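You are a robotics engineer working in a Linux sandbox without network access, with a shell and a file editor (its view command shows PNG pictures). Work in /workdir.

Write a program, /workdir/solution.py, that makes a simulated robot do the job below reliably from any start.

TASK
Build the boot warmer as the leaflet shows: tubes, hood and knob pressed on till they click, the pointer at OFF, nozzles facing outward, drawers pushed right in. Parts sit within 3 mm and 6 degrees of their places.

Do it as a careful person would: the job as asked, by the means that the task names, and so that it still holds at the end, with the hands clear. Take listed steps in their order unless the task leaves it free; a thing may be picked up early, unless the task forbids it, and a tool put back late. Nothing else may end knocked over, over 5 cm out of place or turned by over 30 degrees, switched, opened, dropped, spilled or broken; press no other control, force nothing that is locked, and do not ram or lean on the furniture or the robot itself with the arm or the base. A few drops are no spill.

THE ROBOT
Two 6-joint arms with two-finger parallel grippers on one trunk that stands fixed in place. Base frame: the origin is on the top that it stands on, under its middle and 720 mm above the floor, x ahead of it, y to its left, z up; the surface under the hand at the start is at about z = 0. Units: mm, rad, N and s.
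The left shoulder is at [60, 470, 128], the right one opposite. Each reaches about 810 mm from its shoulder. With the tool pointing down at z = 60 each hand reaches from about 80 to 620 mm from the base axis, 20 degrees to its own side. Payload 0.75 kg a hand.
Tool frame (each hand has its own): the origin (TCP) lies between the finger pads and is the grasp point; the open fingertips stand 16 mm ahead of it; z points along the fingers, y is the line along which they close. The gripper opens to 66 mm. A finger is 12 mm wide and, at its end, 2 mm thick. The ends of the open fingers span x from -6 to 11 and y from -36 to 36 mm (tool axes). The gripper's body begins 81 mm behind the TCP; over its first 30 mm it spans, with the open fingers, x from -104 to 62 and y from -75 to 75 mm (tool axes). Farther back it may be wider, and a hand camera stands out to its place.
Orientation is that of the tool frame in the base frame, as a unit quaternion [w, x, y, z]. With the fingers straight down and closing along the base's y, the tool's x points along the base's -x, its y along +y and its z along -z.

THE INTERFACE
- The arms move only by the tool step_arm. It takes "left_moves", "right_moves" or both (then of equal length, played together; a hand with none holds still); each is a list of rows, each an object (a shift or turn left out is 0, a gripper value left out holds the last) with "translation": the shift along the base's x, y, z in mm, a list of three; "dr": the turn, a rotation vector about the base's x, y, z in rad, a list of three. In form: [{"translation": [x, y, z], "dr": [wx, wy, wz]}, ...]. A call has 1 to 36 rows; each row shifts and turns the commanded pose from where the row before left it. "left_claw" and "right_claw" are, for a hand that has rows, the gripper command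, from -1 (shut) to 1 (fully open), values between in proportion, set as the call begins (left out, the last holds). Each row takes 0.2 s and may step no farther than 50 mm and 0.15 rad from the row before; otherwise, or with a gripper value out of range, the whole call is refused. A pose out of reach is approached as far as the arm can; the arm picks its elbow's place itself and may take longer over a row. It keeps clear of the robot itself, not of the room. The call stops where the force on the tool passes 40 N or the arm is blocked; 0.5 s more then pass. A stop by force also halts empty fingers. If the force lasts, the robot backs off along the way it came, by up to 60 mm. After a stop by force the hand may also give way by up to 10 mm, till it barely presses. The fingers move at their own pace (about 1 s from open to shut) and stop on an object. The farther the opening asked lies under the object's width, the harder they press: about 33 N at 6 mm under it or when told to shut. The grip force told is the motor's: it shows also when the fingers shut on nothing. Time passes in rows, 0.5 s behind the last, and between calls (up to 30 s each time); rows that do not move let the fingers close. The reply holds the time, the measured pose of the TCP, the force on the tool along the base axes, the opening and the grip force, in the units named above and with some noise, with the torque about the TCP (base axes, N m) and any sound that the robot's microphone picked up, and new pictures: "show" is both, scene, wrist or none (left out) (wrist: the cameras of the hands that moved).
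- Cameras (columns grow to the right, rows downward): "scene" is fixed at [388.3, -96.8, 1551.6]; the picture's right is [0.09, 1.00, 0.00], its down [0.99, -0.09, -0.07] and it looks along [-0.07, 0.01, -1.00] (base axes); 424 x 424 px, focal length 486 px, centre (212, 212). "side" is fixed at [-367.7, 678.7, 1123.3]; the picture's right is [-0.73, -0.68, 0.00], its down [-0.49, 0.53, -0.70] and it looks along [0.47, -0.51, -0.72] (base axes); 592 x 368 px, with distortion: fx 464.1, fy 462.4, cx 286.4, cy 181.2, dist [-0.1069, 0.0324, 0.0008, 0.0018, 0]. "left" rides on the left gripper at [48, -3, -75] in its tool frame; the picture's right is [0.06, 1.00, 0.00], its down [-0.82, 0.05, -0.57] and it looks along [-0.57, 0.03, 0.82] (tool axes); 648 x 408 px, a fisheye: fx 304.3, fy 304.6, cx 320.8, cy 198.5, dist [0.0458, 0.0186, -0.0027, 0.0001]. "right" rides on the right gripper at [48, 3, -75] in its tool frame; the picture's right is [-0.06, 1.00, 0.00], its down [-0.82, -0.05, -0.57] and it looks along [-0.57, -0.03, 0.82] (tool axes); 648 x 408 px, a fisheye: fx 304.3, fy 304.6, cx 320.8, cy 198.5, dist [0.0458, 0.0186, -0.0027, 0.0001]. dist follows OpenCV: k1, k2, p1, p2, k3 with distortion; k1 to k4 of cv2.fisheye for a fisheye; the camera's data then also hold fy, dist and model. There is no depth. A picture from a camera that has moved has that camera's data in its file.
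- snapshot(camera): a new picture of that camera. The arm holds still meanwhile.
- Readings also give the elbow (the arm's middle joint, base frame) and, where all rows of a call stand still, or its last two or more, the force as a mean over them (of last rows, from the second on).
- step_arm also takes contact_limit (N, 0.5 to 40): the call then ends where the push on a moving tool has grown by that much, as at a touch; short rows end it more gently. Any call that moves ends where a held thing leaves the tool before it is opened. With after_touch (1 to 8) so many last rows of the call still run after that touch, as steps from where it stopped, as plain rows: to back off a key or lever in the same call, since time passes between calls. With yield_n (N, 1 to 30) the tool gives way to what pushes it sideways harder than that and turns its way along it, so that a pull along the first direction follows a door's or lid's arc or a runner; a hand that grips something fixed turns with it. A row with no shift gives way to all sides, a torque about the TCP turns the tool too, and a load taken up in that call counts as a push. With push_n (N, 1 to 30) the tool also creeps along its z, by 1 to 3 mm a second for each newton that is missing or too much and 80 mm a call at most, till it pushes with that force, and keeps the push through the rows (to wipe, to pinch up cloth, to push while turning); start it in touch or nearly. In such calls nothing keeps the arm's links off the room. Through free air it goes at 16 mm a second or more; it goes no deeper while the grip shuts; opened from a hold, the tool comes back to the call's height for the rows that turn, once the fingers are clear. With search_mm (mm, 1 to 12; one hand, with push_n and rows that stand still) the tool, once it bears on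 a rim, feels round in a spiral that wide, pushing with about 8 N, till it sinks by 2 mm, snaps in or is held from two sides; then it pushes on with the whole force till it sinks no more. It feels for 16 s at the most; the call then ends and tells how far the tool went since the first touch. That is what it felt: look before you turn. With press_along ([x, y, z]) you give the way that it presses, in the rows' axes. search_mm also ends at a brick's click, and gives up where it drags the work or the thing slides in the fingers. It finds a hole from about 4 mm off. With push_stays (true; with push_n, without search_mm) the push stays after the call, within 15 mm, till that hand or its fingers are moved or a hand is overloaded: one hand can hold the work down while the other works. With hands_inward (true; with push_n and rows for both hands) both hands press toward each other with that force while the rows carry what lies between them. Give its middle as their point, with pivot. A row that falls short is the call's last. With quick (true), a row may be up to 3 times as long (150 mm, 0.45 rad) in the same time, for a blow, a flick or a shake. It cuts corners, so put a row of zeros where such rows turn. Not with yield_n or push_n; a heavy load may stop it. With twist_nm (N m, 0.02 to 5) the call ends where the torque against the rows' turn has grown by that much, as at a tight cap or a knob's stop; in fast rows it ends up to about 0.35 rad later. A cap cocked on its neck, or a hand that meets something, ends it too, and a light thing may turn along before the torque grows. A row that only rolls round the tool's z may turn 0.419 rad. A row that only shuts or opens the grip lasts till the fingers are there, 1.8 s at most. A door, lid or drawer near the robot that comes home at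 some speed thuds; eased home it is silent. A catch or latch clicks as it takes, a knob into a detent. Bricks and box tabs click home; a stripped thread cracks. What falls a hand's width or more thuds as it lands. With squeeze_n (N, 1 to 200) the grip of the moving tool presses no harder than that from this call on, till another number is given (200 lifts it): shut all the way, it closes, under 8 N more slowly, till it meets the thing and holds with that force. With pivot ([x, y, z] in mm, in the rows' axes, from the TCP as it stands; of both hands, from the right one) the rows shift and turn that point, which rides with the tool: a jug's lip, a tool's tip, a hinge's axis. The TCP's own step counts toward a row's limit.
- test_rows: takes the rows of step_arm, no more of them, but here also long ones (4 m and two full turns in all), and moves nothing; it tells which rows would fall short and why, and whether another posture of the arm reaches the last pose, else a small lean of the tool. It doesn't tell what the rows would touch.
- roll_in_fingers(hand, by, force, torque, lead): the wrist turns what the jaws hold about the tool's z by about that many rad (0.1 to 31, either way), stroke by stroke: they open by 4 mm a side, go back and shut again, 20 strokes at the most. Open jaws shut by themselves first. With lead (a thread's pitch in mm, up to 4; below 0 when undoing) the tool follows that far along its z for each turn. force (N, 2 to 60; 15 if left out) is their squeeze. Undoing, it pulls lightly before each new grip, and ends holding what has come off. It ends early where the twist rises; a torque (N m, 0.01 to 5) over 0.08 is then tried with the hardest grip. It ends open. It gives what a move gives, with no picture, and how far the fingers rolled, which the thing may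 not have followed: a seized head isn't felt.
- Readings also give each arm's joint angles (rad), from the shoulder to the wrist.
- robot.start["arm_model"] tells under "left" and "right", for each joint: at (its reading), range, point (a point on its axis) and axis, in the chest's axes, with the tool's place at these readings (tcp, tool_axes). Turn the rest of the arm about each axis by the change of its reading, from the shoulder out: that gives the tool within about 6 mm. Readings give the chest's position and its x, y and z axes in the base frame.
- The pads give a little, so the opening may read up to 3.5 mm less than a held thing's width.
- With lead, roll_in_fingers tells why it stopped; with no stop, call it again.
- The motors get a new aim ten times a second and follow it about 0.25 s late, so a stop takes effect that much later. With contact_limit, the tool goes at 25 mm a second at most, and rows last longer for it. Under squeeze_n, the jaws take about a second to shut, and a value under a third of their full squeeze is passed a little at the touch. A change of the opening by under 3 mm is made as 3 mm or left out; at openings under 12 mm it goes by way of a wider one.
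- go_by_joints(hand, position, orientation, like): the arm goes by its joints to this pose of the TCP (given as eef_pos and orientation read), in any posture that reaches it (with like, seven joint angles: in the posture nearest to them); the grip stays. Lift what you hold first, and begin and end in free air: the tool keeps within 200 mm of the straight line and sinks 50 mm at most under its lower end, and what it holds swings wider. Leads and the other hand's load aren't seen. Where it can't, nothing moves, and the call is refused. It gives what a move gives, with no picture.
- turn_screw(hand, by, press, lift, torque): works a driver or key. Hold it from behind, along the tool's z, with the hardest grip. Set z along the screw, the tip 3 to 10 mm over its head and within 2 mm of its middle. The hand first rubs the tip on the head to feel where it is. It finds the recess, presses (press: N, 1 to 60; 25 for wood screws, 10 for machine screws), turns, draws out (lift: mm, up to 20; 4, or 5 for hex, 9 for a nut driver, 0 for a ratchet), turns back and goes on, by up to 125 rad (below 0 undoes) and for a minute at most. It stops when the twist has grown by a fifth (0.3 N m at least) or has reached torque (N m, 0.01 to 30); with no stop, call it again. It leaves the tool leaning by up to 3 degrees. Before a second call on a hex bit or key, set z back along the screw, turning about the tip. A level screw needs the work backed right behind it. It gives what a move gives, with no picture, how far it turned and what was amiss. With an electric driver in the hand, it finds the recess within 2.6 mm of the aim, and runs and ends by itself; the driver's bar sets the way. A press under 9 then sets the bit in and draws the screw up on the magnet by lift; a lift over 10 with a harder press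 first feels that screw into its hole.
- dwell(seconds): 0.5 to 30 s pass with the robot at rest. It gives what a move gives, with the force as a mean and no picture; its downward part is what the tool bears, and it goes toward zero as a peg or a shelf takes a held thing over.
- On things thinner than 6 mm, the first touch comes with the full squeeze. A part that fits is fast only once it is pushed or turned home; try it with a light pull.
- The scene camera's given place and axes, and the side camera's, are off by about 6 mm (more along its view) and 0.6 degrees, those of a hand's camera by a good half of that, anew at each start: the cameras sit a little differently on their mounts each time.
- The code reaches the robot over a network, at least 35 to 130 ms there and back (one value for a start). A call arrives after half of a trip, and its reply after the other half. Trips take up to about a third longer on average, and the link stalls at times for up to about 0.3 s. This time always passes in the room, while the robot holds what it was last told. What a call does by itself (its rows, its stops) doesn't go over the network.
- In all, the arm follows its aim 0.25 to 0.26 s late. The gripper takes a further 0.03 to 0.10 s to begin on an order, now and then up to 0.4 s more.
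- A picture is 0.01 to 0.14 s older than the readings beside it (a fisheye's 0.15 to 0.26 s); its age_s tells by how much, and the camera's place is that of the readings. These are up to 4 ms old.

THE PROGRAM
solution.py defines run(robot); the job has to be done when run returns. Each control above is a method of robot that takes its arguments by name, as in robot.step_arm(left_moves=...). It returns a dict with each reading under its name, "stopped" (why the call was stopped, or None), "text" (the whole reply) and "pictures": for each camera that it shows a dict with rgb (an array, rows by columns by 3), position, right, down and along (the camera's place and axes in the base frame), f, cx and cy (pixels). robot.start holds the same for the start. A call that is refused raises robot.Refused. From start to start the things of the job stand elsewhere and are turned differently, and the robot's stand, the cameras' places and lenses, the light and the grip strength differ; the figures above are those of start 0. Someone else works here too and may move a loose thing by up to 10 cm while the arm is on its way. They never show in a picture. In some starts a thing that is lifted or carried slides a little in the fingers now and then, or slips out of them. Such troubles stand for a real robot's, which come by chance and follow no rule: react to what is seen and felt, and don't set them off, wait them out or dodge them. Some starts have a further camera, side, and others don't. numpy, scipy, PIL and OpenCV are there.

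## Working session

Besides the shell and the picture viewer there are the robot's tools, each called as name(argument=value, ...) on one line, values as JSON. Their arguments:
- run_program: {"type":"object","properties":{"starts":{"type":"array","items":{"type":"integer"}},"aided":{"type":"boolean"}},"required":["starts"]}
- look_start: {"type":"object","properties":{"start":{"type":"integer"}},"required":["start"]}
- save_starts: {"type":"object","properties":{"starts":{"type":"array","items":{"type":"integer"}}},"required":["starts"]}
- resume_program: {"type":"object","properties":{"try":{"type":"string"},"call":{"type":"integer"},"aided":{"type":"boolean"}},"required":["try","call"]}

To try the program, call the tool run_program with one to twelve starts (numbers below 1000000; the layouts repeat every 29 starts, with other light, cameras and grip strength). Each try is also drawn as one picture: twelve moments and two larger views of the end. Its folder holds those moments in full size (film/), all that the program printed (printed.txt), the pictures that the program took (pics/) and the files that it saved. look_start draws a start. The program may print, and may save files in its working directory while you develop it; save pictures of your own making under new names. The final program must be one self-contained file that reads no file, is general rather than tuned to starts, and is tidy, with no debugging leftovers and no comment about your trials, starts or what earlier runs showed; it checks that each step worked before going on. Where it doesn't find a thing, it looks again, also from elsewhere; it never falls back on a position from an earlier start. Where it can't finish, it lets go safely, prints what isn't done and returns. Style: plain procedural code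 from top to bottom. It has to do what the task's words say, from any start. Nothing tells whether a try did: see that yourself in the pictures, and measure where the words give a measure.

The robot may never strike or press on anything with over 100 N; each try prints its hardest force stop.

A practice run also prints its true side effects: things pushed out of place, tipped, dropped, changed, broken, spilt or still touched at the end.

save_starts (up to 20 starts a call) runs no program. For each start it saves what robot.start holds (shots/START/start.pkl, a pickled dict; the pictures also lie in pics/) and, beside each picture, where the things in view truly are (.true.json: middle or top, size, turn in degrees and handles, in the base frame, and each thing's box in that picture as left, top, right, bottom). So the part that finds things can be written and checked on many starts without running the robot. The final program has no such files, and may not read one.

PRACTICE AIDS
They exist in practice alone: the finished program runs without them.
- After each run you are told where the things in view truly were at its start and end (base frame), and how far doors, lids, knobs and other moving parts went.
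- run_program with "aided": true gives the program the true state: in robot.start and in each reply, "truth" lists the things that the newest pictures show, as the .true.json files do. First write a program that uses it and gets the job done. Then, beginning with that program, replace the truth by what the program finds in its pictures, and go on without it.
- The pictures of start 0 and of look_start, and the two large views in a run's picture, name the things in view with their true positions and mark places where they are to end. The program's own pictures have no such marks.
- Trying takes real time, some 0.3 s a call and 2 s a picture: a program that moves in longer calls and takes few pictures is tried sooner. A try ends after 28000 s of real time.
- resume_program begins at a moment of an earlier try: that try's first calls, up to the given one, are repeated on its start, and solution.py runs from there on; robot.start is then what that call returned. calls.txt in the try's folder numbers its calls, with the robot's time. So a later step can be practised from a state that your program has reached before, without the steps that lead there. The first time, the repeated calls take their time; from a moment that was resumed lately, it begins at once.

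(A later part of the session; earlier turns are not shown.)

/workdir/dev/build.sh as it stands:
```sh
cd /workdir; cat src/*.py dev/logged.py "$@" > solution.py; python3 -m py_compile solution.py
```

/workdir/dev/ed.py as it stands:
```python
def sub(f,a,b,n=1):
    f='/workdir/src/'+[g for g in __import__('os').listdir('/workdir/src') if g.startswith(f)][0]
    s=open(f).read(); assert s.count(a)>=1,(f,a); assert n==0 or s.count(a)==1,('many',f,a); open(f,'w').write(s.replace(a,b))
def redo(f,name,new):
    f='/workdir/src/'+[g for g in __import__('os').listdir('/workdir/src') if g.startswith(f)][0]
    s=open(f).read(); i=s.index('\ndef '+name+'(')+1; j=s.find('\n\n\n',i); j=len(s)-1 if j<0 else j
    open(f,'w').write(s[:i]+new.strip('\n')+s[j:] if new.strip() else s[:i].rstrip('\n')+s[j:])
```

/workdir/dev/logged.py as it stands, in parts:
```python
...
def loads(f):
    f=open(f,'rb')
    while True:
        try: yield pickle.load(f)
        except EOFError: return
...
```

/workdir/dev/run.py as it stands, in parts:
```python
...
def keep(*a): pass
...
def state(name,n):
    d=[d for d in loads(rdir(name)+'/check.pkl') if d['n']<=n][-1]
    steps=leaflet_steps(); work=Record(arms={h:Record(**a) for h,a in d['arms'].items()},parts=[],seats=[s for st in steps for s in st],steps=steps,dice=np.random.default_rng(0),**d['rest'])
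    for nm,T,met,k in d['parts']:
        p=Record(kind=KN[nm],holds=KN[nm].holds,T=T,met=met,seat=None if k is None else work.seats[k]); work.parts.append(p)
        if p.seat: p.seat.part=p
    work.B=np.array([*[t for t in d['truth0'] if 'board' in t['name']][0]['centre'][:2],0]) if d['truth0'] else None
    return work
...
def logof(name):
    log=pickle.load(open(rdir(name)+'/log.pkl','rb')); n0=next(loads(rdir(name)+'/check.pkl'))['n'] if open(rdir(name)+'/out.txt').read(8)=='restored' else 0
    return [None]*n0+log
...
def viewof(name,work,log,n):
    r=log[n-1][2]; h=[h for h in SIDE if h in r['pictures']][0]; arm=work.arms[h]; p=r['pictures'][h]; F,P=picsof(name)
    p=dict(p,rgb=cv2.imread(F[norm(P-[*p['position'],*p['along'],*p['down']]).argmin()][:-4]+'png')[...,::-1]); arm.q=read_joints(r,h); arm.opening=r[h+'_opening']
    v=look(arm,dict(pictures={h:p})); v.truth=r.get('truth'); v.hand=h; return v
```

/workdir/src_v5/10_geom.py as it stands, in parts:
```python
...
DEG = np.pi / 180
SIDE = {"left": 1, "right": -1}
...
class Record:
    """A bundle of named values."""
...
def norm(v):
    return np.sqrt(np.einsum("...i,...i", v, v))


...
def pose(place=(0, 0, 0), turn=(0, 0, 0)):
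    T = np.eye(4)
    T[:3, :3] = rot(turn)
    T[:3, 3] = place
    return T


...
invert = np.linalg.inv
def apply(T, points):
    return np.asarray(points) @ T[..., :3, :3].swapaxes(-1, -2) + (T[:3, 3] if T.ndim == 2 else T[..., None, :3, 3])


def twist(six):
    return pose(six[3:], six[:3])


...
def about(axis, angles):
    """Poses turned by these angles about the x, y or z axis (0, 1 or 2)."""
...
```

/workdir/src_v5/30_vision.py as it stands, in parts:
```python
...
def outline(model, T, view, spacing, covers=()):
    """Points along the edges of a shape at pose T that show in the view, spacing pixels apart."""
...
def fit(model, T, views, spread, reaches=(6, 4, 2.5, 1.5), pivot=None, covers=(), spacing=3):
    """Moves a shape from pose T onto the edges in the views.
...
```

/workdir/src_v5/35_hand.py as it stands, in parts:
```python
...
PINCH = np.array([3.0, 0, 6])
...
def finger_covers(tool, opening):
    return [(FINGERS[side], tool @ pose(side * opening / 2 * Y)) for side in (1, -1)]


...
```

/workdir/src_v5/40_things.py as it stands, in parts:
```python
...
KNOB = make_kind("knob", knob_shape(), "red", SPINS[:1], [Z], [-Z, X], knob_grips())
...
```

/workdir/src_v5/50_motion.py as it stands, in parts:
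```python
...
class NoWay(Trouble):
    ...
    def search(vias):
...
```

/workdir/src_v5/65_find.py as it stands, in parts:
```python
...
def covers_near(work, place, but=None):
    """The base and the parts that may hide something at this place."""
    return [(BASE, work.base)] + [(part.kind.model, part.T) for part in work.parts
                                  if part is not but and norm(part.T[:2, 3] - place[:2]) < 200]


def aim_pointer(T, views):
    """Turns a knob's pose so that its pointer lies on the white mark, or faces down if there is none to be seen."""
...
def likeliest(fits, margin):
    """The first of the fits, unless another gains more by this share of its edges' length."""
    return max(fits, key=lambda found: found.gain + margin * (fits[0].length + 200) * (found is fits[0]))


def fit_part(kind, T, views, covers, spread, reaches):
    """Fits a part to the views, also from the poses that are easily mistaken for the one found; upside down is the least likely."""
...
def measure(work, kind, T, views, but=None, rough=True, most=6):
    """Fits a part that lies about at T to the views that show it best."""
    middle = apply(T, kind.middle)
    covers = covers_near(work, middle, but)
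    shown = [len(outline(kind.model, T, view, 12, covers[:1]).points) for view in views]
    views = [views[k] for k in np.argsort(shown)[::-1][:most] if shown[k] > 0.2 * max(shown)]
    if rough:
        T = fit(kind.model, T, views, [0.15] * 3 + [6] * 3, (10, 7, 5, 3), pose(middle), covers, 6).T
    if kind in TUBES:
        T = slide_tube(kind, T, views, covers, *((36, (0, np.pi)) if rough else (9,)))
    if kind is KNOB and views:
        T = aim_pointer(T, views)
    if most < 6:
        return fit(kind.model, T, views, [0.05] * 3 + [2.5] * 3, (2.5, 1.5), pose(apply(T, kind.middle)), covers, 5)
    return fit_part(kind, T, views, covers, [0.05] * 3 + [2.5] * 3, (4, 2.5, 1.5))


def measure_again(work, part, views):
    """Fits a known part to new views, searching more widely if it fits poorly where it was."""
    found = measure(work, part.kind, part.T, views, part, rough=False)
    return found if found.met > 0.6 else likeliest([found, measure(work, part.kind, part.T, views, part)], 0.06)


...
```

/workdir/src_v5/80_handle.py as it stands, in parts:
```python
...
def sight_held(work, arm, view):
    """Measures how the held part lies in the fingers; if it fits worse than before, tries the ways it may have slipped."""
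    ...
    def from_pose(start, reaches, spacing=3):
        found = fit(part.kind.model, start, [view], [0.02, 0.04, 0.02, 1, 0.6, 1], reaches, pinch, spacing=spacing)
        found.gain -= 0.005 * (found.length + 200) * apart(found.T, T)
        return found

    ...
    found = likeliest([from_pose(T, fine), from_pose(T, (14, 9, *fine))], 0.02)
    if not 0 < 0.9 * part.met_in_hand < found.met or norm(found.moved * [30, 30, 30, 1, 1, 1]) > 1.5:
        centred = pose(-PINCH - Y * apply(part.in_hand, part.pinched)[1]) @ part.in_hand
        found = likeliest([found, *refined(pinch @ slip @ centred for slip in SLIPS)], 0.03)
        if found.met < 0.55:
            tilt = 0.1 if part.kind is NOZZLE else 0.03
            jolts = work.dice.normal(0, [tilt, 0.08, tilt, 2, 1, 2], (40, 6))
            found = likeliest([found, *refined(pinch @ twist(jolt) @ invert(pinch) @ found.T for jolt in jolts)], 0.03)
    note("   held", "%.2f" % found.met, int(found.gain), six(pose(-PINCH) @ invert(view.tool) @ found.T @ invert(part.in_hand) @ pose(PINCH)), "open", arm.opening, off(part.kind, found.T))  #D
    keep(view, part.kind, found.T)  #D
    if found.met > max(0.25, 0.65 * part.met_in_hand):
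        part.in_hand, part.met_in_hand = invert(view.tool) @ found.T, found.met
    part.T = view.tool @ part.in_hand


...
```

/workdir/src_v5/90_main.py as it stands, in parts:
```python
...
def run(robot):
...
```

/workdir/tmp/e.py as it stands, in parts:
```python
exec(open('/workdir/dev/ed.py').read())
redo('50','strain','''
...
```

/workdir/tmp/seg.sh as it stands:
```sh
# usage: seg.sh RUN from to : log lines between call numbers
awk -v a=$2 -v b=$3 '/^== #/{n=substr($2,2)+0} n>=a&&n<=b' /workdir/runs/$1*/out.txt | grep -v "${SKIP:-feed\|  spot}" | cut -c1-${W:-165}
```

```bash
cd /workdir && cat tmp/k1.py; python3 - <<'E'
import glob,re,numpy as np
for f in sorted(glob.glob('/workdir/runs/02[3457]*/out.txt')):
    cur=''
    for l in open(f):
        if l.startswith('=='): cur=l
        if ('placed knob' in l) or (' knob ' in cur and l.strip().startswith(('seen','held','left'))):
            m=re.search(r'yaw (-?\d+)/(-?\d+)',l)
            if m:
                e=(int(m[1])-int(m[2]))%360-180
                if abs(e)>3: print(f[14:26],cur.split()[1],l.split()[0],e,l.strip()[:110])
E
```

```text
exec(open('/workdir/dev/run.py').read())
# usage: name kindprefix [from to] : crops of kept fits, raw and overlaid
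name,kind=sys.argv[1:3]; lo,hi=(map(int,sys.argv[3:5]) if len(sys.argv)>3 else (0,9999)); log=logof(name); tiles=[]; crop=int(os.environ.get('CROP',330)); s=float(os.environ.get('S',2))
for d in loads(rdir(name)+'/keep.pkl'):
    if d['name'].startswith(kind) and lo<=d['n']<=hi and len(tiles)<int(os.environ.get('N',12)):
        work=state(name,d['n']); v=viewof(name,work,log,d['n']); m=KN[d['name']].model if d['name'] in KN else BASE if kind=='base' else BOARD
        at=apply(d['T'],KN[d['name']].middle) if d['name'] in KN else None
        if not os.environ.get('NORAW'): tiles.append(label(draw(v,[],s,crop,at),str(d['n'])))
        tiles.append(label(draw(v,[(m,d['T'])],s,crop,at),str(d['n'])))
sheet(tiles,int(os.environ.get('C',4)))
023_start45/ #288 held 9 held 0.60 152 [ 0.4 -0.1  0.5  0.  -0.2  0.2] open 28.5 err[ 0.6 -0.6 -0.1] yaw 90/-99 tilt 4/4
023_start45/ #288 held 8 held 0.54 116 [-0.1 -1.9  0.4 -0.1 -0.   0.2] open 28.7 err[-0.2 -0.7 -0.8] yaw 89/-99 tilt 3/1
023_start53/ #260 seen -6 seen 0.00 [141.8  85.1  71.2   0.1   0.   -0.3] err[ 45.7 -42.5   5.3] yaw -149/37 tilt 153/0
023_start56/ #705 placed 5 placed knob 0.84 [ 1.3  0.6  3.9 -0.1  0.3  0.8] err[-0.5 -0.8  0.8] yaw 94/-91 tilt 1/0
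024_start62/ #271 seen 11 seen 0.67 [-1.  -1.5 11.3  1.9 -0.9  1.3] err[-0.   0.7  1.1] yaw -147/22 tilt 2/0
024_start62/ #292 placed -6 placed knob 0.78 [-2.3  0.  -5.1  0.  -0.2 -0. ] err[-1.3  0.5  0.8] yaw 85/-89 tilt 2/0
024_start63/ #306 seen -8 seen 0.00 [-179.2  -17.2    1.2   -0.    -0.    -0.3] err[-51.8 -68.5  -0.4] yaw 5/-167 tilt 179/0
025_start70/ #274 seen 7 seen 0.80 [-3.5 -1.4  6.3  0.1  0.7  1.1] err[-0.  -0.8  1.6] yaw 95/-92 tilt 31/30
025_start70/ #274 left 4 left 0.82 err[-0.8 -0.3  0.5] yaw -87/89 tilt 1/0
025_start71/ #747 placed 7 placed knob 0.66 [ 0.3 -1.   7.5  0.5  0.5  0.1] err[-0.5  0.8  1.1] yaw 98/-89 tilt 1/0
025_start73/ #688 placed -4 placed knob 0.83 [ 0.1  0.5 -2.4  0.3  0.5  0.2] err[-0.3  0.1  0.5] yaw 88/-88 tilt 0/0
025_start75/ #261 held -11 held 0.67 195 [ 0.1 -0.6 -0.2  0.1 -0.1  0.2] open 28.4 err[-1.2 -0.2 -0.1] yaw 90/-79 tilt 4/4
025_start75/ #261 held -11 held 0.68 200 [ 0.1  0.5 -0.2 -0.2  0.   0.2] open 28.4 err[-0.8  0.3  0.3] yaw 90/-79 tilt 1/1
027_start102 #334 seen -5 seen 0.69 [ 2.6 -0.2 -5.  -0.8  1.4  1. ] err[ 0.4 -0.1  0.8] yaw 172/-3 tilt 2/0
027_start95/ #595 placed 5 placed knob 0.87 [ 1.2 -1.2  5.2  1.2  0.8  0.7] err[-0.3  0.8  1.3] yaw 95/-90 tilt 2/0
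027_start95/ #605 seen 22 seen 0.68 [-0.5  0.9 17.  -1.8 -1.7 -1. ] err[-1.8 -0.7  0.3] yaw 112/-90 tilt 2/0
027_start95/ #606 seen -16 seen 0.76 [ -1.5  -1.9 -37.9   1.3   0.4   0.5] err[-0.5 -0.3  0.8] yaw 74/-90 tilt 1/0
```

```bash
cd /workdir && cat dev/run.py; export OMP_NUM_THREADS=1 OPENBLAS_NUM_THREADS=1; CROP=110 S=3 python3 tmp/k1.py 027_start95 knob 590 620; ls -t tmp/*.png | head -2
```

```text
exec(open('/workdir/dev/lib.py').read())
exec(open('/workdir/dev/logged.py').read().split("class Logged")[0])
def note(*a): print(*a)
def keep(*a): pass
def off(*a): return ''
def rdir(name): return glob.glob('/workdir/runs/%s*'%name)[0] if not os.path.isdir('/workdir/runs/'+name) else '/workdir/runs/'+name
def state(name,n):
    d=[d for d in loads(rdir(name)+'/check.pkl') if d['n']<=n][-1]
    steps=leaflet_steps(); work=Record(arms={h:Record(**a) for h,a in d['arms'].items()},parts=[],seats=[s for st in steps for s in st],steps=steps,dice=np.random.default_rng(0),**d['rest'])
    for nm,T,met,k in d['parts']:
        p=Record(kind=KN[nm],holds=KN[nm].holds,T=T,met=met,seat=None if k is None else work.seats[k]); work.parts.append(p)
        if p.seat: p.seat.part=p
    work.B=np.array([*[t for t in d['truth0'] if 'board' in t['name']][0]['centre'][:2],0]) if d['truth0'] else None
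    return work
import json,functools
def logof(name):
    log=pickle.load(open(rdir(name)+'/log.pkl','rb')); n0=next(loads(rdir(name)+'/check.pkl'))['n'] if open(rdir(name)+'/out.txt').read(8)=='restored' else 0
    return [None]*n0+log
@functools.cache
def picsof(name):
    F=sorted(glob.glob(rdir(name)+'/pics/*_left.json')+glob.glob(rdir(name)+'/pics/*_right.json')); return F,np.array([[*j['position'],*j['along'],*j['down']] for j in map(json.load,map(open,F))])
def viewof(name,work,log,n):
    r=log[n-1][2]; h=[h for h in SIDE if h in r['pictures']][0]; arm=work.arms[h]; p=r['pictures'][h]; F,P=picsof(name)
    p=dict(p,rgb=cv2.imread(F[norm(P-[*p['position'],*p['along'],*p['down']]).argmin()][:-4]+'png')[...,::-1]); arm.q=read_joints(r,h); arm.opening=r[h+'_opening']
    v=look(arm,dict(pictures={h:p})); v.truth=r.get('truth'); v.hand=h; return v
tmp/a.png
tmp/b.png
```

View /workdir/tmp/a.png

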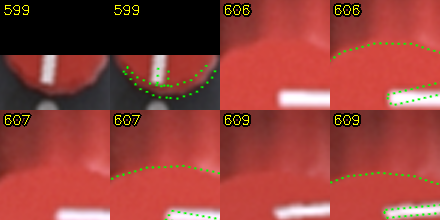

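```bash
cd /workdir && export OMP_NUM_THREADS=1 OPENBLAS_NUM_THREADS=1; cat dev/lib.py | head -8; cat > tmp/kn0.py <<'E'
exec(open('/workdir/dev/run.py').read())
out=[]
for d0 in sorted(glob.glob('/workdir/runs/02[3457]*')):
    name=os.path.basename(d0)
    try: log=logof(name)
    except Exception as e: continue
    for d in loads(d0+'/keep.pkl'):
        if d['name']!='knob': continue
        t=[t for t in d['truth'] if 'knob' in t['name']]
        if not t: continue
        work=state(name,d['n']); n=d['n']
        held=any(abs(log[n-1][2][h+'_opening']-28.5)<2.5 and h in log[n-1][2].get('pictures',{}) for h in SIDE)
        ns=[k for k in range(n,max(n-(1 if held else 5),0),-1) if log[k-1][2].get('pictures')][:4]
        if not ns or ns[0]!=n: continue
        ns=[k for k in ns if norm(np.array([u for u in log[k-1][2].get('truth',[]) if 'knob' in u['name']]+[dict(centre=[0,0,0])])[0]['centre']-np.array(t[0]['centre']))<1.5]
        if norm(apply(d['T'],KNOB.middle)+work.B-t[0]['centre'])>5: continue
        vs=[viewof(name,work,log,k) for k in ns]
        for v in vs: v.colour=v.colour.astype(np.float16); v.covers=None; v.truth=None
        out.append(dict(name=name,n=n,held=held,T=d['T'],yaw=t[0]['yaw'],views=[vars(v) for v in vs],base=work.base))
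    pickle.dump(out,open('/workdir/tmp/knobs.pkl','ab')); out=[]
E
rm -f tmp/knobs.pkl; time python3 tmp/kn0.py; ls -la tmp/knobs.pkl
```

```text
import glob,pickle,time,sys,os
for f in sorted(glob.glob('/workdir/src/*.py')): exec(compile(open(f).read(),f,'exec'))
np.set_printoptions(precision=2,suppress=True,linewidth=200)
def draw(view,items,s=2,crop=None,at=None):
    im=np.clip(view.colour[...,::-1]**.8*220,0,255).astype(np.uint8); im=cv2.resize(im,None,fx=s,fy=s,interpolation=cv2.INTER_CUBIC)
    U=[np.zeros((0,2))]
    for m,T in items:
        l=outline(m,T,view,2); U.append(l.pixels)
-rw-r--r-- 1 agent agent 1266517010 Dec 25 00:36 tmp/knobs.pkl
real	0m24.746s
user	0m21.433s
sys	0m2.123s
```

```bash
cd /workdir && export OMP_NUM_THREADS=1 OPENBLAS_NUM_THREADS=1; cat > tmp/kn1.py <<'E'
exec(open('/workdir/dev/run.py').read())
import collections
def note(*a): pass
exec(open('/workdir/tmp/kn_alt.py').read()) if os.environ.get('ALT') else None
rng=np.random.default_rng(0); E=collections.defaultdict(list); t0=time.time()
def yawerr(T,d): return (np.degrees(np.arctan2(T[1,0],T[0,0]))-d['yaw'])%360-180
for L in loads('/workdir/tmp/knobs.pkl'):
  for d in L:
    if d['T'][2,2]<0.95: continue
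    vs=[Record(**v) for v in d['views']]
    for v in vs: v.colour=v.colour.astype(np.float32); v.covers=finger_covers(v.tool,v.opening)
    T=d['T']@about(2,-yawerr(d['T'],d)*DEG)
    for k in range(2):
        if d['held']:
            T0=T@twist(rng.normal(0,1,6)*[.02,.02,.15,.7,.7,.7]); v=vs[0]
            part=Record(kind=KNOB,in_hand=invert(v.tool)@T0,met_in_hand=0,width=29.5,pinched=apply(invert(T)@v.tool,PINCH))
            sight_held(Record(dice=rng),Record(held=part,opening=v.opening),v); e=yawerr(part.T,d); key='held'; m=part.met_in_hand
        else:
            T0=T@twist(rng.normal(0,1,6)*[.02,.02,.08,1.5,1.5,1]); part=Record(kind=KNOB,T=T0)
            f=measure_again(Record(base=d['base'],parts=[]),part,vs); e=yawerr(f.T,d); key='free%d'%min(len(vs),3); m=f.met
        E[key].append(e)
        if abs(e)>4 and os.environ.get('V'): print(d['name'],d['n'],key,'%.1f %.2f'%(e,m))
for k,e in sorted(E.items()): e=np.abs(e); print(k,len(e),'med %.2f  >2.5: %d >4: %d >6: %d max %.0f'%(np.median(e),(e>2.5).sum(),(e>4).sum(),(e>6).sum(),e.max()))
print(time.time()-t0)
E
cat > tmp/kn_alt.py <<'E'
def fit_knob(T, views, covers):
    for reaches in ((6,4,2.5),(4,2.5)):
        T = aim_pointer(fit(KNOB.model, T, views, [0.05] * 3 + [2.5] * 3, reaches, pose(apply(T,KNOB.middle)), covers).T, views)
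    return T
def measure(work, kind, T, views, but=None, rough=True, most=6):
    middle = apply(T, kind.middle)
    covers = covers_near(work, middle, but)
    shown = [len(outline(kind.model, T, view, 12, covers[:1]).points) for view in views]
    views = [views[k] for k in np.argsort(shown)[::-1][:most] if shown[k] > 0.2 * max(shown)]
    if rough or kind is KNOB:
        T = fit(kind.model, T, views, [0.15] * 3 + [6] * 3, (10, 7, 5, 3), pose(middle), covers, 6).T
    if kind is KNOB and views:
        T = aim_pointer(T, views)
    return fit_part(kind, T, views, covers, [0.05] * 3 + [2.5] * 3, (4, 2.5, 1.5))
E
(python3 tmp/kn1.py > tmp/o1.txt &  ALT=1 python3 tmp/kn1.py > tmp/o2.txt; wait); cat tmp/o1.txt tmp/o2.txt
```

```text
free2 106 med 1.23  >2.5: 24 >4: 11 >6: 9 max 32
free3 300 med 1.43  >2.5: 103 >4: 66 >6: 44 max 26
held 302 med 1.65  >2.5: 97 >4: 58 >6: 37 max 30
440.751181602478
free2 106 med 0.82  >2.5: 0 >4: 0 >6: 0 max 2
free3 300 med 0.52  >2.5: 7 >4: 4 >6: 1 max 6
held 302 med 1.65  >2.5: 97 >4: 58 >6: 37 max 30
440.6377582550049
```

```bash
cd /workdir && export OMP_NUM_THREADS=1 OPENBLAS_NUM_THREADS=1; python3 - <<'E'
exec(open('/workdir/dev/ed.py').read())
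sub('65','''    if rough:
        T = fit(''','''    if rough or kind is KNOB:
        T = fit(''')
sub('80','''    note("   held",''','''    if part.kind is KNOB and found.T[2, 2] > 0.9:
        aimed = aim_pointer(found.T, [view])
        found = likeliest([from_pose(aimed, fine), found], 0.02) if aimed[2, 2] > 0.9 else found
    note("   held",''')
E
sed -i "s/    if d\['T'\]\[2,2\]<0.95: continue/    if d['T'][2,2]<0.95 or (os.environ.get('H') and not d['held']): continue/" tmp/kn1.py; H=1 V=1 python3 tmp/kn1.py
```

```text
023_start42 311 held 5.2 0.68
023_start46 281 held -4.2 0.62
023_start55 323 held 4.3 0.67
024_start59 312 held -4.7 0.55
024_start59 313 held -4.2 0.69
024_start59 314 held 4.3 0.69
024_start59 329 held -4.4 0.69
025_start70 288 held 10.4 0.75
025_start70 288 held 4.2 0.77
025_start70 289 held 5.9 0.77
025_start71 278 held 4.8 0.43
025_start73 311 held -10.6 0.43
027_start99 332 held -11.3 0.00
027_start99 332 held -8.8 0.00
027_start99 333 held -12.0 0.25
027_start99 333 held 6.5 0.30
held 302 med 0.91  >2.5: 40 >4: 16 >6: 6 max 12
439.85451197624207
```

```bash
cd /workdir && rm tmp/knobs.pkl && sh dev/build.sh && sh tmp/seg.sh 027_start99 300 345 | grep "==\|held\|seen\|placed" | cut -c1-140
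```

```text
== #317 t=693 knob right cost 3.2 grip 351 from [-151.9 -353.4   15.6] to flat [  -8. -232.    9.]
   seen 0.85 [-0.9 -0.3  0.7  0.3  0.1 -0.1] err[ 0.4 -0.2  0.5] yaw 86/-93 tilt 31/30
   seen 0.80 [-0.4  0.6  1.9  0.   0.2  0.4] err[ 0.4 -0.1  0.9] yaw 88/-93 tilt 31/30
   held 0.76 230 [ 0.2 -1.1 -0.4 -0.2  0.2  0.5] open 29.1 err[ 1.1 -0.2  0.2] yaw 88/-93 tilt 30/29
   held 0.26 -7 [-0.2  0.   0.4 -0.   0.1 -0.2] open 29.1 err[ 0.5 -0.8  0.6] yaw -0/178 tilt 2/1
   held 0.30 5 [-0.2  0.1  0.3  0.1  0.1 -0.3] open 29.1 err[ 0.7 -1.6  1. ] yaw -1/178 tilt 1/1
```

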